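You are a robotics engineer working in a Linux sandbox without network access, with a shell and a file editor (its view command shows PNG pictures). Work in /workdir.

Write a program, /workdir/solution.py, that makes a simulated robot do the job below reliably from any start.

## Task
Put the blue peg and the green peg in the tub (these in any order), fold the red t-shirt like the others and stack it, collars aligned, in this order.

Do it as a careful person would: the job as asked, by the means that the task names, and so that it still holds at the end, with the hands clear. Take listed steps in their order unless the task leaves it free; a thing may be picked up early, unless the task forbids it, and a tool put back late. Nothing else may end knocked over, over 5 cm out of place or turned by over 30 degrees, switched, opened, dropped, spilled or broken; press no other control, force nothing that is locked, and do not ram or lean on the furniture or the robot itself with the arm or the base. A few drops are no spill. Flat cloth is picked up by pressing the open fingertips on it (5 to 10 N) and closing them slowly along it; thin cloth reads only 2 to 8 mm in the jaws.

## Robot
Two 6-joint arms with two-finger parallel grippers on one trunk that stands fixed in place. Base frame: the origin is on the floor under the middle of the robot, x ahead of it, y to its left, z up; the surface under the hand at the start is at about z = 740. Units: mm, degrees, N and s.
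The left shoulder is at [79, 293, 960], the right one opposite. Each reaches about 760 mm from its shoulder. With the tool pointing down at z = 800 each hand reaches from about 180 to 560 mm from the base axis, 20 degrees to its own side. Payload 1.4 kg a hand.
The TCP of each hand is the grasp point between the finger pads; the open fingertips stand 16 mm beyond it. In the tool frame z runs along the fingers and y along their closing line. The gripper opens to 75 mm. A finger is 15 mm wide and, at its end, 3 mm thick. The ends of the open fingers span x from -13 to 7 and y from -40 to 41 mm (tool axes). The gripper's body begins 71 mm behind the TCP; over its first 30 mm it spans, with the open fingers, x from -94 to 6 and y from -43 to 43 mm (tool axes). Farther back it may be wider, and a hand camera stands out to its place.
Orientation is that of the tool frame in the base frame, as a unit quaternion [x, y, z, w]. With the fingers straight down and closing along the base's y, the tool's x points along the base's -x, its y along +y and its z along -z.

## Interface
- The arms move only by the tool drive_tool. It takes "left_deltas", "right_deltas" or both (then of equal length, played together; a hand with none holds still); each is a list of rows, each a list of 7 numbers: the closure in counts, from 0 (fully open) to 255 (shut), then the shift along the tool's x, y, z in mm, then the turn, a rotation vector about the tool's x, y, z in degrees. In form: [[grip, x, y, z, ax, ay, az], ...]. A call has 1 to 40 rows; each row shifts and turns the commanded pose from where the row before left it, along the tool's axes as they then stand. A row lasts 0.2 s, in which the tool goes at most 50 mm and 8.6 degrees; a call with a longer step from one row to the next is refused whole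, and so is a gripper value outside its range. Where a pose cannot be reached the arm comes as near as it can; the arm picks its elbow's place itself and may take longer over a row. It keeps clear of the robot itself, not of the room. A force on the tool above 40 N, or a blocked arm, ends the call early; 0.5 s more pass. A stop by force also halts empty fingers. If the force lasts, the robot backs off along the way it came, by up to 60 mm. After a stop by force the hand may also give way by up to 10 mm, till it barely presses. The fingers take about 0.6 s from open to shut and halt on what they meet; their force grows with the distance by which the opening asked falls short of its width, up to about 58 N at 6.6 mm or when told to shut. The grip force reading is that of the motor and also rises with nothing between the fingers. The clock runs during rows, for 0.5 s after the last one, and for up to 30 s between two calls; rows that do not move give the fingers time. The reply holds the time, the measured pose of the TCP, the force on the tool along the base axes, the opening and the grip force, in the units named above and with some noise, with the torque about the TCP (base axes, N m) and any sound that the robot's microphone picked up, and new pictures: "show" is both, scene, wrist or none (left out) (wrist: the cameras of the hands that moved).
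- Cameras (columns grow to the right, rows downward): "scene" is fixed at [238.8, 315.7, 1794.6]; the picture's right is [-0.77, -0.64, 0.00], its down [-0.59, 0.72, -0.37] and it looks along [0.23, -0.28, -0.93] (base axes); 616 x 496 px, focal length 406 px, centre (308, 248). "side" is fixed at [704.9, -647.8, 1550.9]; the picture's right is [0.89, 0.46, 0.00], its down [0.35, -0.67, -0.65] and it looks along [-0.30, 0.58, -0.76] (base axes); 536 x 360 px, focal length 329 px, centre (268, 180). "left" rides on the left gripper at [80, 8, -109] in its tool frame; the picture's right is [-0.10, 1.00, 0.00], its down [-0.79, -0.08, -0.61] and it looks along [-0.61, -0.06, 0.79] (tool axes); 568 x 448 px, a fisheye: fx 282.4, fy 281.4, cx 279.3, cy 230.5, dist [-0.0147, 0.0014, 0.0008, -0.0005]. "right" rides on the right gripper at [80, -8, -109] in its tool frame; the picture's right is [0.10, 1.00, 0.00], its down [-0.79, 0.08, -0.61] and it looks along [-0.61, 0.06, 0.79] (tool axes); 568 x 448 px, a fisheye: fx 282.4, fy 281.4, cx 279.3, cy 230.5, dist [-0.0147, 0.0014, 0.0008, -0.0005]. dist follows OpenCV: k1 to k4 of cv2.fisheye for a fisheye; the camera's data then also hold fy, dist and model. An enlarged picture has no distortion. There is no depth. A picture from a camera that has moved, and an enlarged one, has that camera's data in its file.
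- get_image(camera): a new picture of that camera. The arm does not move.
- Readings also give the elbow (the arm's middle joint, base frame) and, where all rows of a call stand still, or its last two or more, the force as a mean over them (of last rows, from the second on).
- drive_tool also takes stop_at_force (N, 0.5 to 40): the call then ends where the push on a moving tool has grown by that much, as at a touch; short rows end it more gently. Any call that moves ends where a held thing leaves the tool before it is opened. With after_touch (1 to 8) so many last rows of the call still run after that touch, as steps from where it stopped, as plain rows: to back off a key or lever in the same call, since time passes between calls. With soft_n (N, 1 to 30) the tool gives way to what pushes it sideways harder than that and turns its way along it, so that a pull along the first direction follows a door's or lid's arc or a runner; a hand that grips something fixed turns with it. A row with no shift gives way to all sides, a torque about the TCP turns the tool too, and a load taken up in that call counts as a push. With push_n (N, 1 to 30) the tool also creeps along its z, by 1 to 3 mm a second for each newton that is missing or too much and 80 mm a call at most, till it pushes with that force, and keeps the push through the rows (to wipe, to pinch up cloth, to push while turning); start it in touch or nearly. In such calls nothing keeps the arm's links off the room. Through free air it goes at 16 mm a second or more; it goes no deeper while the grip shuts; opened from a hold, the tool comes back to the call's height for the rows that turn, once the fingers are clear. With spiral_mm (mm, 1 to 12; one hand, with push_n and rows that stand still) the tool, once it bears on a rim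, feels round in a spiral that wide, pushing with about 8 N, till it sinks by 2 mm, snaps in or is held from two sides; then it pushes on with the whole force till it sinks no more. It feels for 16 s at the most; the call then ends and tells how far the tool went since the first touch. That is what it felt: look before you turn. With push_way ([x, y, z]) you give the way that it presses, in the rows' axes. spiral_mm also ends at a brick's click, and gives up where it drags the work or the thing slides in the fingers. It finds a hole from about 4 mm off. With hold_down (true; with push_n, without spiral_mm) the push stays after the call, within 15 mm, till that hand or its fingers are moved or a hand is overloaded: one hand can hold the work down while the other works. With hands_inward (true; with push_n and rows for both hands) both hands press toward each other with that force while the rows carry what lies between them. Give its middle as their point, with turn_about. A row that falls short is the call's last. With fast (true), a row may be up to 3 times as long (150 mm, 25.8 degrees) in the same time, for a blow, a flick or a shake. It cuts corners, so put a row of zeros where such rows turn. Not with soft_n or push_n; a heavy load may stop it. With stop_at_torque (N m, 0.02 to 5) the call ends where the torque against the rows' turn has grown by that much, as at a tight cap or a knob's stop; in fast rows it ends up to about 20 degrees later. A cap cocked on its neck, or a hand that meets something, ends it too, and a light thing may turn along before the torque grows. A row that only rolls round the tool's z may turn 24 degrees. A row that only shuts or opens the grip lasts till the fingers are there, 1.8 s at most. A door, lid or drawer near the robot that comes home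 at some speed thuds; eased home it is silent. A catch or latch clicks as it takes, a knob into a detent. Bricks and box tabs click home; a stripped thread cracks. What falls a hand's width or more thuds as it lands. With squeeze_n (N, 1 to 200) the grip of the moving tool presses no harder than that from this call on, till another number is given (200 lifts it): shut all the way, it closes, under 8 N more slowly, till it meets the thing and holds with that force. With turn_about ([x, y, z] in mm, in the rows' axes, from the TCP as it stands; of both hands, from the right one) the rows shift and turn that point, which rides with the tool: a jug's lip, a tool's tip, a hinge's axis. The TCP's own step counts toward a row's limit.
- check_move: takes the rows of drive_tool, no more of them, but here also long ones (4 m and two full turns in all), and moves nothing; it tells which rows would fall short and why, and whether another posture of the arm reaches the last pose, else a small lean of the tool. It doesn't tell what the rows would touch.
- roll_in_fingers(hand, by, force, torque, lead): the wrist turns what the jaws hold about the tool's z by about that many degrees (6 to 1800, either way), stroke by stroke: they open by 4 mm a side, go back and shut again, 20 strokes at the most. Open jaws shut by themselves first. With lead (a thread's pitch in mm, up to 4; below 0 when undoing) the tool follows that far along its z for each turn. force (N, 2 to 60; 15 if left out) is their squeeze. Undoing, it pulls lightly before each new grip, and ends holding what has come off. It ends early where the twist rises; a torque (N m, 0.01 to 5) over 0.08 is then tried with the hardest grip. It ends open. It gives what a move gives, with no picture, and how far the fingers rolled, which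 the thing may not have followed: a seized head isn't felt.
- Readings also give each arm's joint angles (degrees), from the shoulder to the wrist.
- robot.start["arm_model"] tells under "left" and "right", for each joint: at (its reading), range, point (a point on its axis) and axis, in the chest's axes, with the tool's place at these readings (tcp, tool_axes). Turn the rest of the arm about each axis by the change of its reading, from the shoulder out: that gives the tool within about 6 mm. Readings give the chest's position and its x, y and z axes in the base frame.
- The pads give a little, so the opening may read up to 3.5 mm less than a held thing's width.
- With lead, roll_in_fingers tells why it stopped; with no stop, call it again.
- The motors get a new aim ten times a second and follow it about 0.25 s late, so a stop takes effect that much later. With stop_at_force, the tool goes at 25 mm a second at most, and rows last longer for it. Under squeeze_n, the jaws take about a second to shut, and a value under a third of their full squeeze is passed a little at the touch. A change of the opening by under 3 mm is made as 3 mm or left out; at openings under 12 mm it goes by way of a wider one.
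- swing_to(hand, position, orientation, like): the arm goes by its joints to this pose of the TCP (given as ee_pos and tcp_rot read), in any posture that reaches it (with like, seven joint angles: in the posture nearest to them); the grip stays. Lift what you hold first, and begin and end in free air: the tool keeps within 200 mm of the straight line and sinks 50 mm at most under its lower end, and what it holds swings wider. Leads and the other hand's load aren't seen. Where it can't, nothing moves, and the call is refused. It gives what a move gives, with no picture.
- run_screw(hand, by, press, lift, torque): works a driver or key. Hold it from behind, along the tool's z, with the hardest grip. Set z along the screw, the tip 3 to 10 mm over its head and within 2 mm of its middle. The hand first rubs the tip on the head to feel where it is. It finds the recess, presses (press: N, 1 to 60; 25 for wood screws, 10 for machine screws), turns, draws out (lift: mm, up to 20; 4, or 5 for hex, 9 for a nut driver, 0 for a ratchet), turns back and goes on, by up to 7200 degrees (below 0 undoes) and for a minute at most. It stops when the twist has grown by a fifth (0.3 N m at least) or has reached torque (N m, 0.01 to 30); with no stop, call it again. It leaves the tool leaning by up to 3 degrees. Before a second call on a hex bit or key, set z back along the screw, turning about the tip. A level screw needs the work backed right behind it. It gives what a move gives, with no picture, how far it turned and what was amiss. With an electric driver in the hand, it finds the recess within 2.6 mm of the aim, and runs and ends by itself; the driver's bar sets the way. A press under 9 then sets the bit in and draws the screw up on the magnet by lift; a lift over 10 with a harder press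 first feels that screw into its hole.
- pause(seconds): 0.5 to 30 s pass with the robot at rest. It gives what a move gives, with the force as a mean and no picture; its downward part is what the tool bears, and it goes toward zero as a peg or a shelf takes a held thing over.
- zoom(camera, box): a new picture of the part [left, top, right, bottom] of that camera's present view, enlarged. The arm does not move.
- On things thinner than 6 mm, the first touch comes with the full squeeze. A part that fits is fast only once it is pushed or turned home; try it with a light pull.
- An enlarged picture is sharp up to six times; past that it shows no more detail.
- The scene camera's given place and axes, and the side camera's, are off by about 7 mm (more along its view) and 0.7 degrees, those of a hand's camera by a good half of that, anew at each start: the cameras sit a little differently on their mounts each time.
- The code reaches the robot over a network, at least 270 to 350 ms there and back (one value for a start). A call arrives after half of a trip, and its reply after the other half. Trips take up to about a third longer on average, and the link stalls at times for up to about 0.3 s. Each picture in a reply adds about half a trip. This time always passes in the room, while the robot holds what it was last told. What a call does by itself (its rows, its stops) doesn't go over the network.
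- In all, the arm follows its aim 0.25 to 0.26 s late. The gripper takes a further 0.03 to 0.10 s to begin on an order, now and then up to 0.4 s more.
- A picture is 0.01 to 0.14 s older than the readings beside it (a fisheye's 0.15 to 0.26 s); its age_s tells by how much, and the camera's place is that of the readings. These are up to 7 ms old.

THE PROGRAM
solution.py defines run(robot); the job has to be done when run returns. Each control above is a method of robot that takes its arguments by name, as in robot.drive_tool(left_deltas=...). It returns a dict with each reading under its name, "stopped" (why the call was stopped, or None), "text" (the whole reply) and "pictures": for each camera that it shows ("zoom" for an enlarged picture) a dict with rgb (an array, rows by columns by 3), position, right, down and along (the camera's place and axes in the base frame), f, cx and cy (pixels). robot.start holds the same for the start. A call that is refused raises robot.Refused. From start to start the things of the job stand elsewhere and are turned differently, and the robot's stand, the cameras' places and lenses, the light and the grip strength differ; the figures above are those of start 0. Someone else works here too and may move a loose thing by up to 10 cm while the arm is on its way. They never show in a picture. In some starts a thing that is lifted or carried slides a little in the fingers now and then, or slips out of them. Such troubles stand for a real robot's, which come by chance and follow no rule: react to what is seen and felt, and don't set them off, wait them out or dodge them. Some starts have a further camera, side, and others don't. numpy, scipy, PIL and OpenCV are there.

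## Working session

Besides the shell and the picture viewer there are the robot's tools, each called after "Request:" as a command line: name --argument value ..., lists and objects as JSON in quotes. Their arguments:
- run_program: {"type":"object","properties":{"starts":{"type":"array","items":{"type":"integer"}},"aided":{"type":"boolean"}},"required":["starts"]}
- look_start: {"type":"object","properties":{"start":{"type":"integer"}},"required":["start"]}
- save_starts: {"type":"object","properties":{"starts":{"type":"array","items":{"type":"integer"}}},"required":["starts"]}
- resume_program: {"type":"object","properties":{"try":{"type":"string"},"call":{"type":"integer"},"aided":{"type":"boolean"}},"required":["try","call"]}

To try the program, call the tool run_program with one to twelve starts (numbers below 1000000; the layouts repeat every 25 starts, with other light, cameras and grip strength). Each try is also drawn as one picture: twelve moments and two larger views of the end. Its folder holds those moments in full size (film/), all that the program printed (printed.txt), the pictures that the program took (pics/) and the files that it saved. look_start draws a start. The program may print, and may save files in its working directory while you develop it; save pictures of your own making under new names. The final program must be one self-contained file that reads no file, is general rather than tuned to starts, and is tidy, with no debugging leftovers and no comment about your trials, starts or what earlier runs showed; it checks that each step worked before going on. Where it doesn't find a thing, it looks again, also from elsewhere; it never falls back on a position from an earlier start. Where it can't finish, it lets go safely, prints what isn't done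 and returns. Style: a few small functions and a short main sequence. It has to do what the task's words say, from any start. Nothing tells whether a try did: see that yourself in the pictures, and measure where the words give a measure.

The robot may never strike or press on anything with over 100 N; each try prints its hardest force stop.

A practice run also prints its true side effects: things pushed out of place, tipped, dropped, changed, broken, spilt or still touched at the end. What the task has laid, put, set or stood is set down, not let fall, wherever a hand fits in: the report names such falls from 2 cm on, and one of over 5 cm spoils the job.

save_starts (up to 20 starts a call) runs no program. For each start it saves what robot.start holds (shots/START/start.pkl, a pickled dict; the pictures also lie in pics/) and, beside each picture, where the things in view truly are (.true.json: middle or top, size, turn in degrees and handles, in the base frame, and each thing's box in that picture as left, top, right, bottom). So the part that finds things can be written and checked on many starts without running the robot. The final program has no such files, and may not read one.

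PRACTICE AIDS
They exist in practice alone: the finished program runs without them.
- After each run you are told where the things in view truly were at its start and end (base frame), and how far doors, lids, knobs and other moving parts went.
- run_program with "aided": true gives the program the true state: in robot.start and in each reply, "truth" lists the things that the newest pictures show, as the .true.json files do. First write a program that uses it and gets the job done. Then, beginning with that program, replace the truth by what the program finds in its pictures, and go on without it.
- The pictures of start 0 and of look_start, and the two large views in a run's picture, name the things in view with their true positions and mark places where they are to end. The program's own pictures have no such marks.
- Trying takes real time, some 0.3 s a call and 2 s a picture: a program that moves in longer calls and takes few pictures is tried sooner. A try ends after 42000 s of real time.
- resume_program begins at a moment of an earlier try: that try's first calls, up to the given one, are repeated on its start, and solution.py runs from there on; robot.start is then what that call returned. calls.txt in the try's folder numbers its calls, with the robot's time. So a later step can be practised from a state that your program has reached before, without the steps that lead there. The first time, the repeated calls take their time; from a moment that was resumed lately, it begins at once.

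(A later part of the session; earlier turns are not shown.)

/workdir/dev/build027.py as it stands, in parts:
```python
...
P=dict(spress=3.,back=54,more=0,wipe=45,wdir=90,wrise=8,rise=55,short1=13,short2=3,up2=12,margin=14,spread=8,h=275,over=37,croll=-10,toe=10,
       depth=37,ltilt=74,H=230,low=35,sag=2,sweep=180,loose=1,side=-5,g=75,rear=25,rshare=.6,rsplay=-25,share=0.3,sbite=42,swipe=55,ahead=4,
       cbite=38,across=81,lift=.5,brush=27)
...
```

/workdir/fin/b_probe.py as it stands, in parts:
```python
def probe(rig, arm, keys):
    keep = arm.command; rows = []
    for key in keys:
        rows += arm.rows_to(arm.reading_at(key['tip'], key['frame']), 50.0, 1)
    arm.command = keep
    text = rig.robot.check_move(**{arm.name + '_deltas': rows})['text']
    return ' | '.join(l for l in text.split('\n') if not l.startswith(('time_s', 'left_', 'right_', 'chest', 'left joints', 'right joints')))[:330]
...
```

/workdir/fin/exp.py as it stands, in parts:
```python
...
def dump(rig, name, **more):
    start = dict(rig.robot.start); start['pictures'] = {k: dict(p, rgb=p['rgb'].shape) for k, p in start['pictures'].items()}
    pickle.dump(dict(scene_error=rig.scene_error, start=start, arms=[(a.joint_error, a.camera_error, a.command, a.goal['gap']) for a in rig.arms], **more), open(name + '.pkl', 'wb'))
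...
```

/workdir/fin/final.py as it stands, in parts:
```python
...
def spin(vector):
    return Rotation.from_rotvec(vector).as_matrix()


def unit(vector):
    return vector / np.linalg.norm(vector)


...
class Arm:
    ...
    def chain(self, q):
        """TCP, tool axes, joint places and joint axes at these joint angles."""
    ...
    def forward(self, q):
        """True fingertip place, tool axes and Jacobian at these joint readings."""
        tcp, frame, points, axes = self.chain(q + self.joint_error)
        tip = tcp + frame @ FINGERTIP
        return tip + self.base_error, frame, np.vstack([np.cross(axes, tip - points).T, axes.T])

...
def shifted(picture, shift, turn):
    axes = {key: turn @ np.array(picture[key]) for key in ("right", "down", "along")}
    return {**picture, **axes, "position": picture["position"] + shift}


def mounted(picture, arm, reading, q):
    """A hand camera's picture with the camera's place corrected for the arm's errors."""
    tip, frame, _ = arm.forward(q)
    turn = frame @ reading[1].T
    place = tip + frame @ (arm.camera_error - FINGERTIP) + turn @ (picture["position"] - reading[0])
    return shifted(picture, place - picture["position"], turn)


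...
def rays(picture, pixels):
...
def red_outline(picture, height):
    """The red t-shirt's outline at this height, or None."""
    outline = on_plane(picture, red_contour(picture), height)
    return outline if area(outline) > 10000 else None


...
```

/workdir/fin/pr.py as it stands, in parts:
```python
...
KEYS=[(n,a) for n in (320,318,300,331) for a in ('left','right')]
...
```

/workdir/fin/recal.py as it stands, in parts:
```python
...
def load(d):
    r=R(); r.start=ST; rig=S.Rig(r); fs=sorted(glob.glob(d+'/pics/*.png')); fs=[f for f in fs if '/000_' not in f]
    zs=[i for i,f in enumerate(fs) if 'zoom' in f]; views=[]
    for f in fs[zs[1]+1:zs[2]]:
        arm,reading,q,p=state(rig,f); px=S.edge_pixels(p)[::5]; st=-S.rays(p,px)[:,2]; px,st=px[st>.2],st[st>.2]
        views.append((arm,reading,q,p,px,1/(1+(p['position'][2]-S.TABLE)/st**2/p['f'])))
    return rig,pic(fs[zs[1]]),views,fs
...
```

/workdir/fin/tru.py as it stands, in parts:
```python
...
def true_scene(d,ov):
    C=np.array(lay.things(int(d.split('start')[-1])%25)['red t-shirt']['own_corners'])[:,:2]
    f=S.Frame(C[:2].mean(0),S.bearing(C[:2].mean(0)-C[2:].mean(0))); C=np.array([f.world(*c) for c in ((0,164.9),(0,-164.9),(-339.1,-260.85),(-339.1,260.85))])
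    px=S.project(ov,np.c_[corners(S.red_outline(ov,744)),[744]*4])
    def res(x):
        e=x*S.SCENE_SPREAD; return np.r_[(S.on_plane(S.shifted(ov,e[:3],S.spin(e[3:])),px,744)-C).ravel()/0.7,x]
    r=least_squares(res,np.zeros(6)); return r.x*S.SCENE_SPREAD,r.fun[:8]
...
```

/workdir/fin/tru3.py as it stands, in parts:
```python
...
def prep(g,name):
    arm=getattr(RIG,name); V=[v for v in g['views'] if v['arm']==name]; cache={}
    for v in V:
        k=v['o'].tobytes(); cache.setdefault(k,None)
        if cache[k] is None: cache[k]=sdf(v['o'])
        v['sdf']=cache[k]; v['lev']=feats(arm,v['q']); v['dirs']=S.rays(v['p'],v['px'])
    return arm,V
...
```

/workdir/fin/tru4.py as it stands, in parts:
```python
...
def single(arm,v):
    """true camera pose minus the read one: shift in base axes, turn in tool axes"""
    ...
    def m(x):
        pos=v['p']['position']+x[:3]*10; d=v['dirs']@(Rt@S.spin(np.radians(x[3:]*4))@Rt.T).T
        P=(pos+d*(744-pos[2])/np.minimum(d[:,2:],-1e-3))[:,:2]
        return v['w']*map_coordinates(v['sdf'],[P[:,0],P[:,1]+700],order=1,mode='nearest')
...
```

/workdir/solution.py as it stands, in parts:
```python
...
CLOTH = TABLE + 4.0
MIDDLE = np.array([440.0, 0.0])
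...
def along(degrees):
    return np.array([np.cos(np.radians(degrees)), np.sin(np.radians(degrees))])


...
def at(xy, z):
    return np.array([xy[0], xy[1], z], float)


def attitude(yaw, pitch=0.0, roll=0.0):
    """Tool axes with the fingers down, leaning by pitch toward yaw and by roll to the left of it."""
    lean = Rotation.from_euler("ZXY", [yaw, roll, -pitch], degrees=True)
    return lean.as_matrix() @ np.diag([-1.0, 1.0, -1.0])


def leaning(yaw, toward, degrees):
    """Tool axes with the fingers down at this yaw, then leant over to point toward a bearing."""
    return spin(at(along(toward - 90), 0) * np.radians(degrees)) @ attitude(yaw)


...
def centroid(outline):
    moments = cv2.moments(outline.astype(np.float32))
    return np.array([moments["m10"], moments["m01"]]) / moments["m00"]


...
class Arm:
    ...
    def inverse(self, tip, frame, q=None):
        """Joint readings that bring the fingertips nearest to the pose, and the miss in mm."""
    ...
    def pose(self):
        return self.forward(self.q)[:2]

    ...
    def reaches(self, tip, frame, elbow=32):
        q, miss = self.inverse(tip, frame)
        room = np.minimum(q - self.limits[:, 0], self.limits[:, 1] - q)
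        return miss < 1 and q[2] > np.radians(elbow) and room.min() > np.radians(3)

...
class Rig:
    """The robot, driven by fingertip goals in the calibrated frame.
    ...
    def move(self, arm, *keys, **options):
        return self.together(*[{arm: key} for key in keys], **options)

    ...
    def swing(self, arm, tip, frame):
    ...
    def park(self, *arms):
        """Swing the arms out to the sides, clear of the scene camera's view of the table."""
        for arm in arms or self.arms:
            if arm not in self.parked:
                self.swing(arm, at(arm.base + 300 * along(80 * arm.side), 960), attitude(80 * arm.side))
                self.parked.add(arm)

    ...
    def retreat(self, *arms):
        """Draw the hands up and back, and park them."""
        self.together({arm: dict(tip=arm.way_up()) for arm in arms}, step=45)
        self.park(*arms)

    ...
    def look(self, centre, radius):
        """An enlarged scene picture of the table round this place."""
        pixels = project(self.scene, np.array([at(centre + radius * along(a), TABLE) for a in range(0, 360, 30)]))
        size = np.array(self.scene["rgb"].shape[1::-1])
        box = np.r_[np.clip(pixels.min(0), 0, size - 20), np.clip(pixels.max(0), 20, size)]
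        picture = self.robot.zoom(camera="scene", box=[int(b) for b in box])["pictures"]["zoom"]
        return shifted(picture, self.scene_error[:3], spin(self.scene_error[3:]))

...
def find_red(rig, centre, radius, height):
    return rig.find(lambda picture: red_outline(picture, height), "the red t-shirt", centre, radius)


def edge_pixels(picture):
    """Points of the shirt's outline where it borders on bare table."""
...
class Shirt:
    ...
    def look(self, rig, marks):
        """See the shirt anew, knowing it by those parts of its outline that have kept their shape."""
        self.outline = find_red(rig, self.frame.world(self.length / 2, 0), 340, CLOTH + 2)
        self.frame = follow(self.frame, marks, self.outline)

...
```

View /workdir/m1.png

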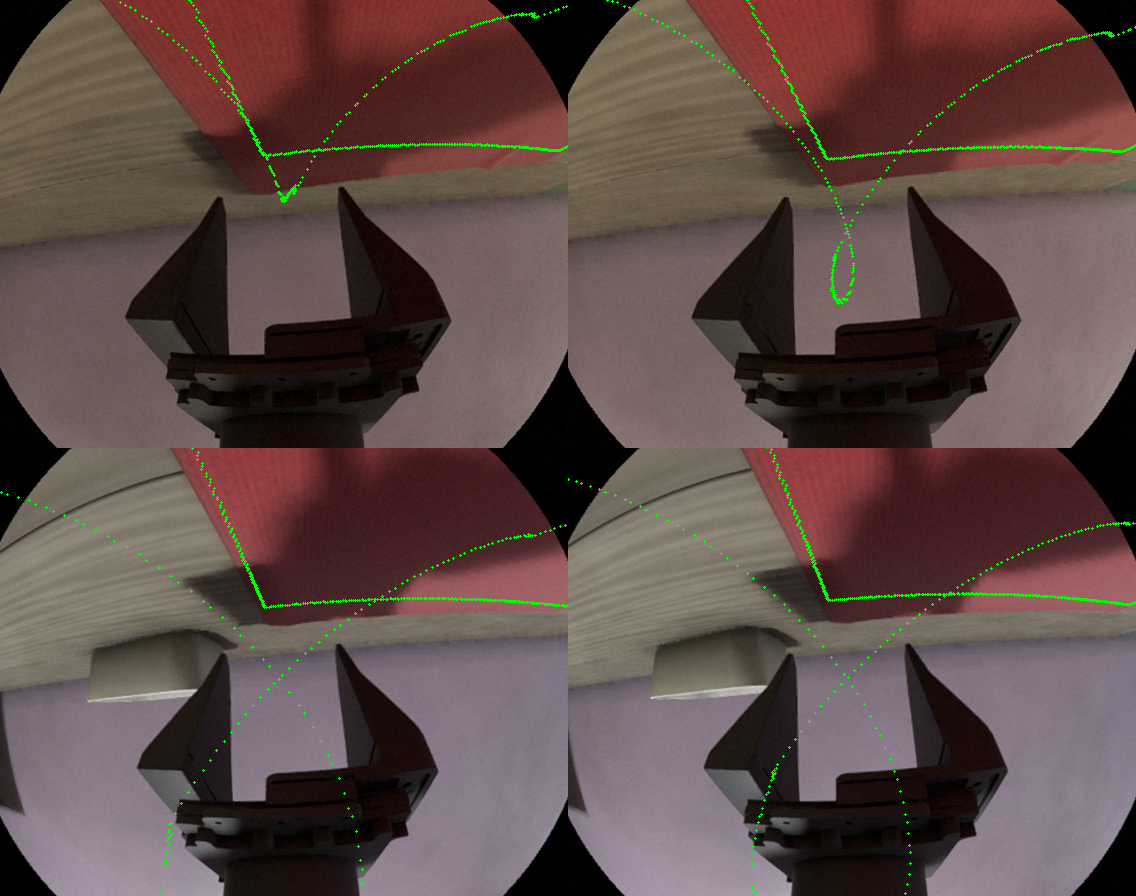

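```bash
cd /workdir/fin; cat ../runs/039_start318/printed.txt; python3 -c "
import pickle;s=pickle.load(open('/workdir/shots/320/start.pkl','rb'));print(s['arm_model']['left']['range'])"
cat > probe_tail.py <<'E'


def run(robot):
    import pickle
    rig = Rig(robot)
    outline = find_red(rig, MIDDLE, 400, CLOTH)
    overview = rig.look(centroid(outline), 380)
    out = []
    for arm in rig.arms:
        sg = arm.side
        rig.swing(arm, at(arm.base + [320, 0], 920), attitude(0))
        for heading, yaw, lean, z in ((0, -110, 0, 840), (-20, -115, 30, 850))[:2 if sg > 0 else 1]:
            frame = leaning(yaw * sg, heading * sg, lean)
            tips = [at(arm.base + r * along(heading * sg), z) for r in range(400, 760, 8)]
            tips = [t for t in tips if arm.reaches(t, frame, elbow=24)]
            tips = tips[:-10:4] + tips[-10:] + tips[-10::-100] + tips[-5:-4]
            for k, tip in enumerate(tips):
                try:
                    q0 = arm.q
                    reply = rig.move(arm, dict(tip=tip, frame=frame), dict(rows=1), show="wrist")
                    for again in range(2 if k >= len(tips) - 3 else 1):
                        if again:
                            reply = rig.move(arm, dict(rows=8), show="wrist")
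                        p = reply["pictures"][arm.name]
                        out.append(dict(arm=arm.name, reading=arm.reading, q=arm.q, q0=q0, command=arm.command, again=again, px=edge_pixels(p),
                                        elbow=reply[arm.name + "_elbow"], p={k: v for k, v in p.items() if k != "rgb"}))
                except Trouble as trouble:
                    print(trouble)
        rig.retreat(arm)
    pickle.dump(dict(views=out, overview=overview), open("probe.pkl", "wb"))
E
cat old_final.py probe_tail.py > ../solution.py; cd ..; python3 -c "import solution"
```

```text
done: blue peg into the tub
done: green peg into the tub
trouble: the red t-shirt is not where it was seen
done: fold the red t-shirt
overhang at the crease, right, collar and left edges (mm): [ 0. -1.  7. 16.]
done: stack it neatly
[[-148.0, 173.0], [-88.0, 118.0], [0.0, 0.0], [2.0, 175.0], [-88.0, 88.0], [2.0, 178.0], [-118.0, 118.0]]
```

Request:
run_program --starts '[320,318]'

```text
start 320: the program ran to its end; ended at 112 s after 65 calls; force stops 1, the hardest at 40 N; side effects: none; picture: runs/042_start320/film.png
truly, at the start (base frame, mm): blue peg middle [350.0, 427.0, 747.0], turned 121.0 degrees; peg tub top [555.0, -299.0, 744.0], turned -53.0 degrees; green peg middle [516.0, 455.0, 747.0], turned -161.0 degrees; red t-shirt middle [396.0, 93.0, 742.0], its own corners (two of the hem, then the upper outer ends) [[596.0, 296.0, 742.0], [652.0, -32.0, 742.0], [326.0, -175.0, 743.0], [240.0, 322.0, 743.0]], the middle of its top edge [196.0, 58.0, 742.0], 100% lying open; folded yellow t-shirt middle [280.0, -342.0, 771.0], turned -93.0 degrees; folded blue t-shirt middle [290.0, -353.0, 750.0], turned -95.0 degrees; tub middle [555.0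, -299.0, 765.0], turned -53.0 degrees
truly, at the end (base frame, mm): blue peg middle [350.0, 427.0, 747.0], turned 121.0 degrees; peg tub top [555.0, -299.0, 744.0], turned -53.0 degrees; green peg middle [516.0, 455.0, 747.0], turned -161.0 degrees; red t-shirt middle [396.0, 93.0, 742.0], its own corners (two of the hem, then the upper outer ends) [[596.0, 296.0, 742.0], [653.0, -31.0, 742.0], [326.0, -175.0, 743.0], [240.0, 322.0, 743.0]], the middle of its top edge [196.0, 58.0, 742.0], 100% lying open; white test lead middle [262.0, -564.0, 743.0]; red test lead middle [262.0, -666.0, 743.0]; white test plug middle [380.0, -588.0, 746.0], turned -90.0 degrees; red test plug middle [380.0, -642.0, 746.0], turned -90.0 degrees; white test plug middle [380.0, -540.0, 746.0], turned -90.0 degrees; red test plug middle [380.0, -690.0, 746.0], turned -90.0 degrees; folded yellow t-shirt middle [280.0, -342.0, 771.0], turned -93.0 degrees; folded blue t-shirt middle [290.0, -353.0, 750.0], turned -95.0 degrees; brown test plug middle [381.0, -744.0, 746.0], turned -90.0 degrees
stopped in row 5 (right hand): the force on the tool passed its limit at 40 N (the readings are from after the stop); the commanded pose is now the measured one

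start 318: the program ran to its end; ended at 117 s after 65 calls; force stops 0; side effects: none; picture: runs/042_start318/film.png
truly, at the start (base frame, mm): blue peg middle [518.0, 447.0, 747.0], turned 166.0 degrees; peg tub top [710.0, -178.0, 744.0], turned -81.0 degrees; green peg middle [384.0, 469.0, 747.0], turned 164.0 degrees; red t-shirt middle [482.0, 82.0, 742.0], its own corners (two of the hem, then the upper outer ends) [[701.0, 265.0, 742.0], [725.0, -68.0, 742.0], [386.0, -179.0, 743.0], [349.0, 325.0, 743.0]], the middle of its top edge [280.0, 67.0, 742.0], 100% lying open; folded yellow t-shirt middle [355.0, -360.0, 771.0], turned -108.0 degrees; folded blue t-shirt middle [361.0, -369.0, 750.0], turned -110.0 degrees
truly, at the end (base frame, mm): blue peg middle [518.0, 447.0, 747.0], turned 166.0 degrees; peg tub top [710.0, -178.0, 744.0], turned -81.0 degrees; green peg middle [384.0, 469.0, 747.0], turned 164.0 degrees; red t-shirt middle [482.0, 82.0, 742.0], its own corners (two of the hem, then the upper outer ends) [[701.0, 265.0, 742.0], [725.0, -68.0, 742.0], [386.0, -179.0, 743.0], [349.0, 325.0, 743.0]], the middle of its top edge [280.0, 67.0, 742.0], 100% lying open; white test lead middle [312.0, -564.0, 743.0]; red test lead middle [312.0, -666.0, 743.0]; folded yellow t-shirt middle [355.0, -360.0, 771.0], turned -108.0 degrees; white test plug middle [430.0, -588.0, 746.0], turned -90.0 degrees; white test plug middle [430.0, -540.0, 746.0], turned -90.0 degrees; red test plug middle [430.0, -642.0, 746.0], turned -90.0 degrees; folded blue t-shirt middle [361.0, -369.0, 750.0], turned -110.0 degrees; red test plug middle [430.0, -690.0, 746.0], turned -90.0 degrees; brown test plug middle [431.0, -744.0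, 746.0], turned -90.0 degrees
```

```bash
cd /workdir; cp fin/v4/final.py solution.py; cd fin; ls -d ../runs/04*; cat > pr5.py <<'E'
import pr4
from pr import *
RUN=sorted(glob.glob('/workdir/runs/04*_start320'))[-1][:-3]
R4=dict(zip(KEYS,pickle.load(open('pr4.pkl','rb'))))
def load(n):
    d=RUN+str(n); P=pickle.load(open(d+'/probe.pkl','rb')); ov=P['overview']; e,_=true_scene(d,ov)
    o=S.red_outline(S.shifted(ov,e[:3],S.spin(e[3:])),744); V=[]
    for v in P['views']:
        p=v['p']; px=v['px'][::3]; st=-S.rays(p,px)[:,2]; px,st=px[st>.2],st[st>.2]
        if len(px)>40: V.append(dict(v,px=px,w=1/(1+(p['position'][2]-S.TABLE)/st**2/p['f']),o=o))
    return dict(d=d,views=V,scene=e)
out=[]
for key in [(320,'left'),(320,'right'),(318,'left')]:
  print(key); arm,V=prep(load(key[0]),key[1]); e=R4[key][0][0]*pr4.SP
  for v in V:
    arm.joint_error,arm.camera_error,arm.base_error=e[:6],e[6:9],e[9:]; m=S.mounted(v['p'],arm,v['reading'],v['q']); tip,fr,_=arm.forward(v['q'])
    v2=dict(v,p=m,dirs=S.rays(m,v['px']),reading=(None,np.eye(3))); s,t,c,sd=single(arm,v2); w=np.radians(t); dt=s+np.cross(w,tip-m['position'])
    h=S.unit(S.at(tip[:2]-arm.base,0)); B=np.array([h,np.cross(S.UP,h),S.UP]); P=arm.chain(v['q'])[2]
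    print(v['again'],np.degrees(v['q']).round(0),'extra tip',(B@dt).round(),'turn',B@t,f'{c:.2f} {sd[2]:.1f}','elbow',np.array(v['elbow'])-P[2]); out.append((key,v['q'],B@dt,B@t))
E
python3 pr5.py
```

```text
../runs/041_start300
../runs/041_start318
../runs/041_start320
../runs/041_start331
../runs/042_start318
../runs/042_start320
(320, 'left')
0 [   6.   30.   95.   55.   90. -103.] extra tip [  12.  -59. -173.] turn [ -2.5  27.9 -11. ] 0.31 1.8 elbow [-0.3  0.2 -0.2]
0 [   6.   36.   84.   59.   90. -104.] extra tip [   6.  -75. -219.] turn [0. 0. 0.] 0.02 0.7 elbow [-0.4 -0.1  0.4]
0 [   6.   42.   75.   63.   90. -105.] extra tip [   4.  -70. -219.] turn [0. 0. 0.] 0.02 1.0 elbow [ 0.4  0.  -0.2]
0 [   6.   44.   72.   64.   90. -105.] extra tip [   3.  -69. -218.] turn [0. 0. 0.] 0.02 1.0 elbow [-0.2 -0.6 -0.3]
0 [   5.   46.   68.   66.   90. -105.] extra tip [   4.  -68. -219.] turn [0. 0. 0.] 0.02 0.9 elbow [-0.  -0.3 -0.3]
0 [   5.   48.   65.   67.   90. -105.] extra tip [-2. -3. -3.] turn [ 0.6 -0.4  0.1] 0.12 5.4 elbow [0.1 0.4 0.1]
0 [   5.   50.   60.   69.   90. -105.] extra tip [  29. -139. -179.] turn [-35.1 -12.8  10.7] 0.51 1.9 elbow [ 0.3  0.2 -0.1]
0 [   5.   52.   57.   71.   90. -105.] extra tip [ -14.  -66. -218.] turn [0. 0. 0.] 0.03 1.7 elbow [-0.1 -0.2  0.1]
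0 [   5.   55.   51.   73.   90. -105.] extra tip [ -22.  -67. -218.] turn [ 0. -0.  0.] 0.04 1.7 elbow [-0.2  0.  -0.4]
0 [   5.   59.   45.   74.   90. -105.] extra tip [ -28.  -60. -203.] turn [ 1.2 -0.8  2.2] 0.33 6.4 elbow [-0.4 -0.7  0.4]
0 [   5.   62.   38.   71.   90. -106.] extra tip [-17.   1.  -0.] turn [ 1.3  3.4 -0.5] 0.09 6.9 elbow [-0.1 -0.4 -0.4]
0 [   5.   67.   31.   67.   90. -106.] extra tip [-31.   2.  -7.] turn [-1.   1.2 -0.8] 0.43 2.8 elbow [ 0.1  0.4 -0.6]
1 [   5.   69.   33.   66.   90. -105.] extra tip [-17.   6.   6.] turn [ 0.6  4.1 -0.5] 0.11 7.7 elbow [0.1 0.1 0.3]
0 [   6.   45.   81.   40.   90. -104.] extra tip [37. -1. 24.] turn [-0.8 -2.9 -0.7] 0.39 2.5 elbow [ 0.6 -0.  -0.1]
1 [   6.   43.   80.   39.   90. -104.] extra tip [ 2.  0. -0.] turn [ 0.3 -1.4  0.2] 0.10 7.5 elbow [ 0.2  0.6 -0.4]
0 [   5.   53.   61.   50.   90. -105.] extra tip [ -4.  -1. -11.] turn [-0.5  0.6 -1. ] 0.43 2.6 elbow [-0.   0.2 -0.6]
1 [   5.   53.   60.   50.   90. -105.] extra tip [-5.  0. -2.] turn [-0.7  0.4 -0.9] 0.46 2.5 elbow [-0.3  0.2 -0.2]
0 [ 27.  29. 132. -26.  98. -92.] extra tip [ 103.   22. -121.] turn [-27.7   0.2  -4.1] 0.04 0.6 elbow [-0.5 -0.3  0.3]
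0 [ 27.  28. 124. -21.  98. -92.] extra tip [ 17. -15.  14.] turn [4.9 6.3 3.3] 0.56 2.3 elbow [ 0.2 -0.3 -0.1]
0 [ 26.  30. 116. -15.  97. -92.] extra tip [4. 6. 6.] turn [-2.  -1.9 -0.8] 0.10 2.6 elbow [ 0.1  0.3 -0.4]
0 [ 26.  33. 106.  -9.  97. -92.] extra tip [ 152. -163. -186.] turn [ 2.7 -0.8  0.4] 0.07 2.2 elbow [ 0.7 -0.3  0.1]
0 [ 25.  41.  95.  -3.  97. -92.] extra tip [ 7. -5.  1.] turn [ 0.1 -0.7 -0.2] 0.10 3.9 elbow [-0.2 -0.1  0.3]
0 [ 25.  46.  83.   4.  96. -93.] extra tip [ 4. -4.  7.] turn [ 0.7 -1.6 -0.2] 0.11 5.1 elbow [0.3 0.3 0.1]
0 [ 25.  46.  80.   6.  96. -93.] extra tip [-45. -35.  38.] turn [  0.1 -26.9  -2.7] 0.24 5.2 elbow [-0.3 -0.4 -0.6]
0 [ 25.  52.  72.  10.  96. -93.] extra tip [ 3. -4. 10.] turn [ 0.7 -1.9 -0.3] 0.11 4.9 elbow [ 0.3  0.4 -0.7]
0 [ 25.  51.  72.  11.  96. -93.] extra tip [  -3. -134. -189.] turn [-10.2  26.5 -10. ] 0.84 2.4 elbow [-0.   0.  -0.2]
0 [ 25.  51.  69.  12.  96. -93.] extra tip [-1. -2. -0.] turn [ 0.6 -0.2 -0.2] 0.12 5.5 elbow [-0.5  0.1  0.1]
0 [ 25.  57.  60.  17.  96. -93.] extra tip [ 3. -3.  6.] turn [-0.2 -1.8 -0.1] 0.09 5.4 elbow [0.1 0.2 0.3]
0 [ 25.  57.  60.  18.  96. -93.] extra tip [-5. -2.  1.] turn [ 1.2 -0.4 -0.1] 0.08 5.6 elbow [ 0.3  0.1 -0.1]
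0 [ 25.  63.  50.  23.  96. -93.] extra tip [ 3. -4.  7.] turn [-0.4 -2.1 -0.3] 0.12 5.9 elbow [-0.3 -0.3 -0.6]
0 [ 25.  62.  50.  24.  96. -93.] extra tip [-7. -4. -3.] turn [ 1.2  0.2 -0.4] 0.11 5.5 elbow [ 0.4 -0.4  0. ]
0 [ 25.  68.  36.  29.  96. -93.] extra tip [-8. -5. -4.] turn [ 1.   0.2 -0.6] 0.11 6.4 elbow [0.4 0.6 0.4]
0 [ 24.  75.  29.  35.  96. -93.] extra tip [   5. -125. -140.] turn [-0.7 -0.3  2.5] 0.09 5.8 elbow [-0.2 -0.2  0.2]
1 [ 25.  69.  38.  31.  96. -93.] extra tip [-3. -4.  6.] turn [ 0.3 -0.7 -0.3] 0.12 5.3 elbow [ 0.3 -0.3  0. ]
0 [ 25.  51.  79.   9.  96. -93.] extra tip [25.  1. 24.] turn [-2.1 -4.4  0.3] 0.13 5.5 elbow [-0.1 -0.6  0.1]
1 [ 25.  50.  79.   7.  96. -93.] extra tip [   5. -135. -173.] turn [-10.5  25.  -11.9] 0.91 2.3 elbow [0.4 0.3 0.6]
0 [ 25.  60.  58.  19.  96. -93.] extra tip [  2.  -8. -11.] turn [-1.  -1.2 -0.1] 0.23 6.0 elbow [-0.3  0.4 -0.4]
1 [ 25.  58.  61.  19.  96. -93.] extra tip [ -11. -145. -169.] turn [-15.2  17.7 -10.8] 0.90 1.9 elbow [ 0.3 -0.1  0.4]
(320, 'right')
0 [   6.   30.   95.   55.   90. -104.] extra tip [ 1. -1.  3.] turn [ 0.   0.5 -0.1] 0.12 5.3 elbow [-0.5 -0.3 -0.3]
0 [   6.   36.   84.   59.   90. -104.] extra tip [6. 1. 2.] turn [ 0.6 -0.2  0.6] 0.17 8.5 elbow [-0.   0.2 -0.2]
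0 [   6.   42.   75.   63.   90. -105.] extra tip [3. 3. 1.] turn [ 0.3 -1.5  0.1] 0.14 8.5 elbow [ 0.1  0.  -0.3]
0 [   6.   44.   72.   64.   90. -105.] extra tip [9. 1. 0.] turn [0.5 0.7 1.4] 0.21 8.5 elbow [-0.3  0.4 -0. ]
0 [   6.   46.   68.   65.   90. -105.] extra tip [-0.  2.  2.] turn [ 0.  -0.8  0.3] 0.12 8.6 elbow [ 0.3 -0.4  0.4]
0 [   6.   48.   65.   67.   90. -105.] extra tip [0. 3. 2.] turn [ 0.3 -1.   0.4] 0.16 8.7 elbow [0.  0.2 0.2]
0 [   6.   50.   60.   69.   90. -105.] extra tip [-0.  4.  1.] turn [ 0.2 -1.   0.5] 0.16 8.7 elbow [-0.1 -0.2  0.2]
0 [   5.   53.   56.   71.   90. -105.] extra tip [-1.  5.  2.] turn [ 0.  -1.3  0.5] 0.17 8.8 elbow [ 0.5  0.3 -0.2]
0 [   5.   56.   51.   73.   90. -105.] extra tip [11.  2. -3.] turn [1.1 0.4 2.2] 0.23 8.8 elbow [-0.  -0.2  0.3]
0 [   5.   59.   45.   76.   90. -105.] extra tip [ 8.  3. -6.] turn [1.1 0.8 2.3] 0.23 9.4 elbow [ 0.3  0.1 -0.2]
0 [   5.   63.   37.   76.   90. -105.] extra tip [-6. -0.  2.] turn [-0.9  0.9  0.9] 0.15 8.9 elbow [ 0.3 -0.3  0.4]
0 [   5.   41.   75.   62.   90. -105.] extra tip [30. 22.  3.] turn [  7.2 -11.   -1.4] 0.15 9.4 elbow [-0.4  0.5 -0.1]
1 [   5.   41.   75.   62.   90. -105.] extra tip [0. 1. 2.] turn [ 0.  -0.4  0.2] 0.13 8.8 elbow [-0.4  0.5 -0.1]
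0 [   5.   51.   56.   70.   90. -105.] extra tip [1. 3. 0.] turn [ 0.  -1.1  0.3] 0.13 8.7 elbow [ 0.   0.4 -0.3]
1 [   5.   51.   56.   70.   90. -105.] extra tip [-1.  2.  2.] turn [ 0.1 -0.6  0.5] 0.15 8.7 elbow [-0.3  0.4  0. ]
(318, 'left')
0 [   6.   30.   94.   55.   90. -104.] extra tip [-5. -2.  1.] turn [-0.1 -1.   1.1] 0.12 0.8 elbow [-0.   0.2 -0.5]
0 [   6.   36.   85.   58.   90. -105.] extra tip [ -88.  -18. -135.] turn [  4.6 -36.3   2. ] 1.70 1.8 elbow [ 0.6 -0.3 -0.5]
0 [   6.   42.   76.   63.   90. -105.] extra tip [  46. -112. -208.] turn [ 0.3 19.6 -0.3] 0.04 0.6 elbow [ 0.1 -0.2  0.1]
0 [   6.   44.   72.   64.   90. -105.] extra tip [  36. -108. -204.] turn [ 1.6 25.  -1. ] 0.02 0.5 elbow [ 0.  -0.1 -0.3]
0 [   6.   46.   69.   66.   90. -105.] extra tip [  22.  -67. -199.] turn [18.6 43.6  3.8] 0.79 0.6 elbow [ 0.2 -0.  -0.6]
0 [   6.   48.   64.   68.   90. -105.] extra tip [-2. -2.  1.] turn [-0.3 -0.9 -0.5] 0.18 0.9 elbow [-0.1 -0.3  0.1]
0 [   5.   50.   61.   69.   90. -105.] extra tip [  48. -115. -222.] turn [0. 0. 0.] 0.01 0.8 elbow [-0.2 -0.4  0.3]
0 [   5.   52.   57.   71.   90. -105.] extra tip [  46. -114. -223.] turn [0. 0. 0.] 0.02 0.9 elbow [-0.3 -0.3 -0. ]
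0 [   5.   55.   51.   74.   90. -105.] extra tip [  36. -115. -224.] turn [0. 0. 0.] 0.02 1.0 elbow [-0.1 -0.5 -0.3]
0 [   5.   59.   45.   76.   90. -105.] extra tip [  23. -115. -222.] turn [0. 0. 0.] 0.02 0.8 elbow [ 0.5 -0.7 -0.3]
0 [   5.   63.   39.   79.   90. -105.] extra tip [-2. -0. -1.] turn [-1.   0.8 -1. ] 0.20 5.1 elbow [ 0.4  0.1 -0.1]
0 [   5.   67.   29.   76.   90. -105.] extra tip [-18. -18. -45.] turn [ 0.1  2.6 -0.3] 0.08 8.3 elbow [-0.5 -0.7 -0.3]
1 [   5.   68.   28.   75.   90. -105.] extra tip [  16.  -54. -113.] turn [-0.2 -1.9  0.2] 0.09 9.2 elbow [-0.2 -0.6 -0.8]
0 [   5.   43.   75.   63.   90. -104.] extra tip [  -1. -125. -217.] turn [0. 0. 0.] 0.01 0.8 elbow [-0.   0.1 -0.2]
1 [   5.   42.   74.   62.   90. -104.] extra tip [-4.  1. -1.] turn [-0.4 -0.3 -0.2] 0.12 0.9 elbow [ 0.2 -0.2 -0.2]
0 [   5.   53.   56.   71.   90. -105.] extra tip [  46. -116. -221.] turn [0. 0. 0.] 0.00 0.9 elbow [0.1 0.3 0.1]
1 [   5.   53.   56.   71.   90. -105.] extra tip [  42. -116. -221.] turn [0. 0. 0.] 0.04 0.8 elbow [0.1 0.3 0.1]
0 [ 28.  11. 129.  10.  94. -88.] extra tip [-11.  -1.  -7.] turn [ 0.2  1.2 -1. ] 0.15 0.7 elbow [-0.2 -0.2 -0.1]
0 [ 28.  17. 122.  12.  94. -89.] extra tip [-1. -5.  1.] turn [ 0.7 -2.3 -0.4] 0.23 0.6 elbow [0.3 0.1 0.6]
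0 [ 27.  23. 113.  14.  93. -89.] extra tip [-2. -5.  3.] turn [ 1.3 -2.1 -0.5] 0.23 0.6 elbow [-0.5 -0.1  0.3]
0 [ 27.  29. 104.  18.  93. -90.] extra tip [-1. -5.  3.] turn [ 1.3 -1.4 -0.3] 0.26 0.6 elbow [-0.5  0.3 -0.3]
0 [ 26.  35.  94.  22.  93. -90.] extra tip [ 1. -4.  3.] turn [ 1.2 -1.   0. ] 0.27 0.6 elbow [-0.4  0.1  0.1]
0 [ 26.  41.  84.  26.  93. -91.] extra tip [ 1. -4.  3.] turn [ 1.3 -0.7  0.1] 0.28 1.0 elbow [-0.4 -0.1 -0.3]
0 [ 25.  44.  77.  29.  92. -91.] extra tip [-2. -2.  3.] turn [ 0.2 -1.  -0.2] 0.16 1.1 elbow [-0.4 -0.6 -0.4]
0 [ 25.  46.  74.  30.  92. -91.] extra tip [-1. -1.  2.] turn [ 0.4 -0.4 -0. ] 0.18 1.1 elbow [-0.5 -0.3  0.3]
0 [ 25.  48.  70.  32.  92. -91.] extra tip [-2. -1.  1.] turn [ 0.2 -0.6 -0. ] 0.18 1.1 elbow [ 0.5 -0.5 -0.7]
0 [ 25.  50.  66.  34.  92. -91.] extra tip [-4. -2.  3.] turn [ 0.7 -0.9  0.1] 0.16 1.1 elbow [-0.1 -0.  -0.8]
0 [ 25.  53.  62.  36.  92. -91.] extra tip [-5. -2.  4.] turn [ 0.4 -1.2  0. ] 0.11 1.1 elbow [-0.3 -0.1  0.4]
0 [ 25.  55.  58.  37.  92. -91.] extra tip [-5. -2.  3.] turn [ 0.3 -0.7  0. ] 0.16 1.1 elbow [-0.1  0.   0.2]
0 [ 25.  58.  53.  40.  92. -91.] extra tip [-5. -3.  4.] turn [ 0.5 -1.1 -0. ] 0.13 1.0 elbow [ 0.5  0.3 -0.1]
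0 [ 25.  60.  48.  42.  92. -91.] extra tip [-6. -2.  4.] turn [ 0.6 -1.  -0.1] 0.12 1.0 elbow [ 0.  -0.1 -0.2]
0 [ 25.  65.  40.  46.  92. -91.] extra tip [-11.  -1.  -2.] turn [ 0.7 -0.2 -0. ] 0.12 0.9 elbow [ 0.4 -0.1 -0.4]
0 [ 25.  69.  33.  49.  92. -91.] extra tip [-12.  -2.  -3.] turn [ 0.9 -0.   0.2] 0.18 0.9 elbow [-0.4 -0.5 -0.3]
1 [ 25.  69.  32.  50.  92. -91.] extra tip [-14.  -2.   1.] turn [ 0.7 -0.3 -0.1] 0.13 0.9 elbow [ 0.4 -0.4 -0.1]
0 [ 25.  46.  76.  30.  92. -91.] extra tip [26. -2. 45.] turn [-0.5 -6.3 -0. ] 0.14 1.2 elbow [ 0.1 -0.   0.6]
1 [ 25.  45.  76.  29.  92. -91.] extra tip [-5.  2. -3.] turn [0.2 0.1 0.2] 0.20 1.2 elbow [ 0.   0.5 -0.1]
0 [ 25.  55.  58.  37.  92. -91.] extra tip [-3. -1.  3.] turn [ 0.3 -1.4  0.1] 0.15 1.0 elbow [-0.3  0.5 -0.6]
1 [ 25.  55.  58.  38.  92. -91.] extra tip [-6.  0.  1.] turn [ 0.3 -0.2  0.1] 0.19 1.0 elbow [ 0.3 -0.5 -0.3]
```

```bash
cd /workdir; cat runs/042_start320/printed.txt; echo ---; cat runs/042_start318/printed.txt; cd fin; cat full.py; cat stk.py; cat harness.py | head -60
```

```text
stopped in row 5 (right hand): the force on the tool passed its limit at 40 N (the readings are from after the stop); the commanded pose is now the measured one
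---
import sys,os,json,traceback,time
import numpy as np,cv2
from cmp import load,Mock,YEL,PILES
class M(Mock):
    def render(s,p):
        p=super().render(p); S=s.S; im=p['rgb']
        def poly(f,a,b,z,c,r=0):
            q=np.array([f.world(x*(a-r)+r*np.cos(t),y*(b-r)+r*np.sin(t)) for k,(x,y) in enumerate(((1,1),(-1,1),(-1,-1),(1,-1))) for t in np.linspace(k*np.pi/2,(k+1)*np.pi/2,6)])
            d=np.concatenate([np.linspace(a,b,6) for a,b in zip(q,np.roll(q,-1,0))]); cv2.fillPoly(im,[np.clip(S.project(p,np.c_[d,np.full(len(d),z)]),-5000,5000).round().astype(np.int32)],c)
        poly(s.tub,65,50,790,(240,240,235),20); poly(s.tub,61,46,790,(200,200,195),17)
        for k,f in s.pegs.items():
            if s.held.get(k) is None: poly(f,41,11,748,dict(blue=(50,90,200),green=(50,160,80))[k])
        return p
    def drive_tool(s,**k):
        r=super().drive_tool(**k); S=s.S; s.n+=1
        for h,a in s.arms.items():
            tip,R=a.pose()
            for c,f in s.pegs.items():
                if s.w[h]<8 and s.held.get(c) is None and np.linalg.norm(tip[:2]-f.origin)<15 and tip[2]<770: s.held[c]=h
                if s.held.get(c)==h and s.w[h]>30: s.held[c]=None; s.pegs[c]=S.Frame(tip[:2]+(15*s.tub.axes[1]*(1 if c=='blue' else -1) if tip[1]<-100 else 0),S.bearing(np.cross(R[:,1],S.UP)))
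        if s.n in s.stops: r['stopped']='force'
        return r
n=int(sys.argv[1]); os.chdir('/tmp'); S=load('/workdir/fin/final.py'); S.FRICTION_LAG*=0; S.LAG_PER_REACH*=0; S.STEADY_SAG*=0; S.STIFFNESS*=1e6
TT={t['name']:t for t in json.load(open(f'/workdir/shots/{n}/pics/000_scene.true.json'))['things']}; T=TT['red t-shirt']
nk=np.array(T['neck'][:2]); h=np.array(T['own_corners'])[:2,:2].mean(0); yaw=np.degrees(np.arctan2(*(h-nk)[::-1]))
m=M(S,n,S.Frame((nk[0]-12,nk[1]),yaw),S.Frame(PILES[n][:2],PILES[n][2])); m.tub=S.Frame((580,-380),70); m.pegs=dict(blue=S.Frame((560,330),30),green=S.Frame((400,400),100)); m.held={}; m.n=0; m.stops=eval(os.environ.get('STOPS','()'))
def after(name,fn):
    f=getattr(S,name)
    def g(*a,**k): r=f(*a,**k); fn(r,*a); return r
    setattr(S,name,g)
def hem(r,rig,sh,side,*a): m.stage[side]=1
def slv(r,rig,sh,side,*a): m.stage[side]=2
def col(*a): m.poly=m.shirt.world(170,0)+YEL*[.85,1]@m.shirt.axes*1.03; m.z=754
def br(*a): m.poly=m.shirt.world(170,0)+YEL@m.shirt.axes*1.03; print('brushed')
def stk(*a): m.poly=m.pile.origin+YEL@m.pile.axes*1.03; m.z=794
after('fold_hem',hem); after('fold_sleeve',slv); after('fold_collar',col); after('brush_collar',br); after('place_on_pile',stk); after('fit_errors',lambda r,*a:print('fit',r))
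lg=S.let_go_safely
def let(rig,t):
    if not isinstance(t,S.Trouble): traceback.print_exc()
    lg(rig,t)
S.let_go_safely=let
t=time.process_time(); S.run(m); print(m.n,m.warn,{k:m.tub.local(f.origin).round() for k,f in m.pegs.items()},round(time.process_time()-t))
import os,sys,traceback,numpy as np
from cmp import load,Mock,YEL
import lay
np.set_printoptions(precision=0,suppress=True,linewidth=200)
for n in range(25):
  for dx,room in ((0,20),):
    S=load('/workdir/fin/final.py'); S.FRICTION_LAG*=0; S.LAG_PER_REACH*=0; S.STEADY_SAG*=0; S.STIFFNESS*=1e6
    s=lay.shirt(n); m=Mock(S,n,s,S.Frame(lay.PILES[n][:2],lay.PILES[n][2])); rig=S.Rig(m); rig.park()
    pk=lay.R(); pk.frame=S.Frame((S.COLLAR_X+abs(s.yaw),s.origin[1]),s.yaw).moved(72+dx,0); pk.width=178; pk.length=235
    pl=lay.R(); pl.frame=m.pile; pl.size=np.array([219,181]); info=[]
    I=S.Carry.__init__
    def init(self,*a): I(self,*a); info.append((list(self.first_splay.values()),list(self.last_splay.values())))
    S.Carry.__init__=init
    worst=[0]; inv=S.Arm.inverse; C=S.Arm.commands
    def commands(self,goals):
        q=self.q
        for g in goals:
            q,miss=self.inverse(g['tip'],g['frame'],q)
            if miss>worst[0]: worst[:]=[round(miss,1),self.name,[f.name for f in traceback.extract_stack()][-4:-2]]
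        return C(self,goals)
    S.Arm.commands=commands
    W=S.Arm.way_up
    def way_up(self): p=W(self); info.append(p-self.goal['tip']); return p
    S.Arm.way_up=way_up
    try: S.place_on_pile(rig,pk,pl,room)
    except Exception as e: print('FAIL',n,e)
    print(n,*info,worst if worst[0]>1 else '',m.warn or '',end=' ')
  print()


# ---- development harness
import pickle, base64, sys, traceback
np.set_printoptions(precision=0, suppress=True, linewidth=200)
def say(*a):
    with open('log.txt', 'a') as f: print(*a, file=f)
WATCH = set()
_play = Rig.play
def _logged(self, rows, options):
    f = sys._getframe(1)
    while f.f_code.co_name in ('together', 'peek', 'move', '_split'): f = f.f_back
    tag = f.f_code.co_name
    goals = {arm: arm.goal for arm in rows}
    try:
        return _play(self, rows, options)
    finally:
        r = self.last
        odd = [l for l in r['text'].split('\n') if not l.startswith(('time_s', 'left_', 'right_', 'chest', 'left joints', 'right joints'))]
        if odd: say('TEXT', odd)
        for arm, g in goals.items():
            tip, fr = arm.pose()
            say(f"{r['time_s']:6.1f}", tag, arm.name[0], 'goal', g['tip'], 'off', tip - g['tip'], 'rot', np.degrees(turn_between(g['frame'], fr)), 'F', np.array(r[arm.name + '_wrist_force']), 'w', arm.width, 'q', np.degrees(arm.q), r['stopped'] or '')
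        if tag in WATCH: snap(self, np.mean([a.goal['tip'] for a in self.arms], 0) if len(rows) > 1 else list(rows)[0].goal['tip'], tag)
Rig.play = _logged
_take = Rig.take
def _kept(self, reply):
    if 'text' in reply: self.last = reply
    return _take(self, reply)
Rig.take = _kept
COUNT = [0]
def snap(rig, c, tag, rad=210):
    ims = []
    for name, p in rig.cameras.items():
        px = project(p, np.array([at(np.array(c[:2]) + rad * along(a), z) for a in range(0, 360, 30) for z in (760, max(800, c[2]))]))
        size = np.array(p['rgb'].shape[1::-1]); box = np.r_[np.clip(px.min(0), 0, size - 20), np.clip(px.max(0), 20, size)]
        im = rig.robot.zoom(camera=name, box=[int(b) for b in box])['pictures']['zoom']['rgb']
        cv2.imwrite(f'w{COUNT[0]:02d}_{name}_{tag}.png', im[:, :, ::-1])
    COUNT[0] += 1
def dump(rig, name, **more):
    start = dict(rig.robot.start); start['pictures'] = {k: dict(p, rgb=p['rgb'].shape) for k, p in start['pictures'].items()}
    pickle.dump(dict(scene_error=rig.scene_error, start=start, arms=[(a.joint_error, a.camera_error, a.command, a.goal['gap']) for a in rig.arms], **more), open(name + '.pkl', 'wb'))
def restore(robot, blob):
    st = pickle.loads(base64.b64decode(blob)); now = robot.start
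    start = {**st['start'], **{k: v for k, v in now.items() if k != 'pictures'}}
    start['pictures'] = {k: dict(p, rgb=np.zeros(p['rgb'], np.uint8)) for k, p in st['start']['pictures'].items()}
    robot.start = start
    rig = Rig(robot); rig.scene_error = st['scene_error']
    rig.cameras = {k: p for k, p in start['pictures'].items() if k in ('scene', 'side')}
    for a, (j, c, _, _) in zip(rig.arms, st['arms']):
        a.joint_error, a.camera_error = j, c
        a.restart(a.reading_at(at(a.base + 300 * along(80 * a.side), 960), attitude(80 * a.side)), 26.0 if a.width < 50 else OPEN)
    rig.parked = set(rig.arms)
    return rig, st
```

```bash
cd /workdir/fin; cat > probe_tail.py <<'E'


def run(robot):
    np.set_printoptions(precision=0, suppress=True, linewidth=200)
    rig = Rig(robot)
    rig.park()
    arm = rig.left
    for heading, yaw, lean, z in ((0, -110, 0, 840), (0, 0, 0, 790), (-35, 8, 45, 800)):
        rig.swing(arm, at(arm.base + [320, 0], 920), attitude(0))
        frame = leaning(yaw, heading if lean == 0 else yaw, lean)
        tips = [at(arm.base + r * along(heading), z) for r in range(500, 760, 8)]
        tips = [t for t in tips if arm.reaches(t, frame, elbow=24)]
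        for tip in tips[-8:-4:3] + tips[-4:] + tips[-8:-7]:
            try:
                reply = rig.move(arm, dict(tip=tip, frame=frame), dict(rows=1))
                odd = [l for l in reply['text'].split('\n') if not l.startswith(('time_s', 'left_', 'right_', 'chest'))]
                print(reply['time_s'], np.degrees(arm.inverse(tip, frame)[0]), np.degrees(arm.q), arm.pose()[0] - tip, reply['left_wrist_force'], odd)
            except Trouble as trouble:
                print(trouble)
        rig.retreat(arm)
E
cat old_final.py probe_tail.py > ../solution.py; cd ..; python3 -c "import solution"
```

```text
(no output)
```

Request:
run_program --starts '[320]'

```text
start 320: the program ran to its end; ended at 39 s after 22 calls; force stops 0; side effects: none; picture: runs/043_start320/film.png
truly, at the start (base frame, mm): blue peg middle [350.0, 427.0, 747.0], turned 121.0 degrees; peg tub top [555.0, -299.0, 744.0], turned -53.0 degrees; green peg middle [516.0, 455.0, 747.0], turned -161.0 degrees; red t-shirt middle [396.0, 93.0, 742.0], its own corners (two of the hem, then the upper outer ends) [[596.0, 296.0, 742.0], [652.0, -32.0, 742.0], [326.0, -175.0, 743.0], [240.0, 322.0, 743.0]], the middle of its top edge [196.0, 58.0, 742.0], 100% lying open; folded yellow t-shirt middle [280.0, -342.0, 771.0], turned -93.0 degrees; folded blue t-shirt middle [290.0, -353.0, 750.0], turned -95.0 degrees; tub middle [555.0, -299.0, 765.0], turned -53.0 degrees
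truly, at the end (base frame, mm): blue peg middle [350.0, 427.0, 747.0], turned 121.0 degrees; peg tub top [555.0, -299.0, 744.0], turned -53.0 degrees; green peg middle [516.0, 455.0, 747.0], turned -161.0 degrees; red t-shirt middle [396.0, 93.0, 742.0], its own corners (two of the hem, then the upper outer ends) [[596.0, 296.0, 742.0], [652.0, -32.0, 742.0], [326.0, -175.0, 743.0], [240.0, 322.0, 743.0]], the middle of its top edge [196.0, 58.0, 742.0], 100% lying open; white test lead middle [262.0, -564.0, 743.0]; red test lead middle [262.0, -666.0, 743.0]; white test plug middle [380.0, -588.0, 746.0], turned -90.0 degrees; white test plug middle [380.0, -540.0, 746.0], turned -90.0 degrees; folded yellow t-shirt middle [280.0, -342.0, 771.0], turned -93.0 degrees; red test plug middle [380.0, -642.0, 746.0], turned -90.0 degrees; folded blue t-shirt middle [290.0, -353.0, 750.0], turned -95.0 degrees; red test plug middle [380.0, -690.0, 746.0], turned -90.0 degrees; black key stem middle [320.0, 895.0, 764.0], turned -90.0 degrees; brass contact rail middle [385.0, 877.0, 755.0], turned -90.0 degrees; black key stem middle [320.0, 930.0, 764.0], turned -90.0 degrees
10.4 [   5.   55.   53.   72.   90. -105.] [   5.   54.   53.   73.   90. -105.] [-1. -2.  1.] [-9.0, 1.7, -1.9] ["left joints allow a turn about the tool's z of: [10.0, -40.0]"]
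11.6 [   5.   57.   48.   75.   90. -105.] [   5.   57.   48.   75.   90. -105.] [ 2. -1.  1.] [-9.7, 0.0, -1.7] ["left joints allow a turn about the tool's z of: [10.0, -30.0]"]
12.8 [   5.   61.   41.   78.   90. -105.] [   5.   61.   41.   72.   90. -105.] [23. -4. -0.] [-12.5, 0.5, -2.9] ["left joints allow a turn about the tool's z of: [10.0, -20.0]"]
14.0 [   5.   65.   33.   82.   90. -105.] [   5.   65.   32.   69.   90. -106.] [61. -8. 14.] [-13.5, 1.1, -3.3] ["left joints allow a turn about the tool's z of: [10.0, -10.0]"]
27.6 [ 42.  55.  69.  23. 123.  41.] [ 43.  55.  70.  23. 123.  41.] [-3. -2.  1.] [-4.3, 5.0, 0.0] ["left joints allow a turn about the tool's z of: [160.0, -70.0]"]
28.9 [ 42.  62.  56.  29. 123.  40.] [ 42.  61.  58.  28. 123.  40.] [-3. -1.  2.] [-6.5, 6.2, 0.7] ["left joints allow a turn about the tool's z of: [160.0, -80.0]"]
30.1 [ 42.  64.  51.  32. 123.  40.] [ 42.  63.  53.  31. 123.  40.] [-3. -1.  2.] [-7.3, 7.2, 0.5] ["left joints allow a turn about the tool's z of: [160.0, -80.0]"]
31.3 [ 42.  67.  46.  34. 123.  40.] [ 42.  66.  47.  34. 123.  40.] [-2. -1.  1.] [-7.2, 7.7, 0.5] ["left joints allow a turn about the tool's z of: [160.0, -80.0]"]
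32.5 [ 42.  71.  39.  38. 123.  40.] [ 42.  71.  39.  38. 123.  40.] [-4.  0. -4.] [-8.3, 7.8, 1.0] ["left joints allow a turn about the tool's z of: [20.0, -80.0]"]
33.6 [ 42.  76.  28.  43. 123.  40.] [ 42.  75.  29.  42. 123.  40.] [-0. -3.  3.] [-7.2, 6.3, 0.9] ["left joints allow a turn about the tool's z of: [0.0, -80.0]"]
35.3 [ 42.  55.  69.  23. 123.  41.] [ 42.  56.  70.  24. 123.  41.] [ -6.   5. -14.] [5.7, -6.6, -2.3] ["left joints allow a turn about the tool's z of: [160.0, -70.0]"]
```

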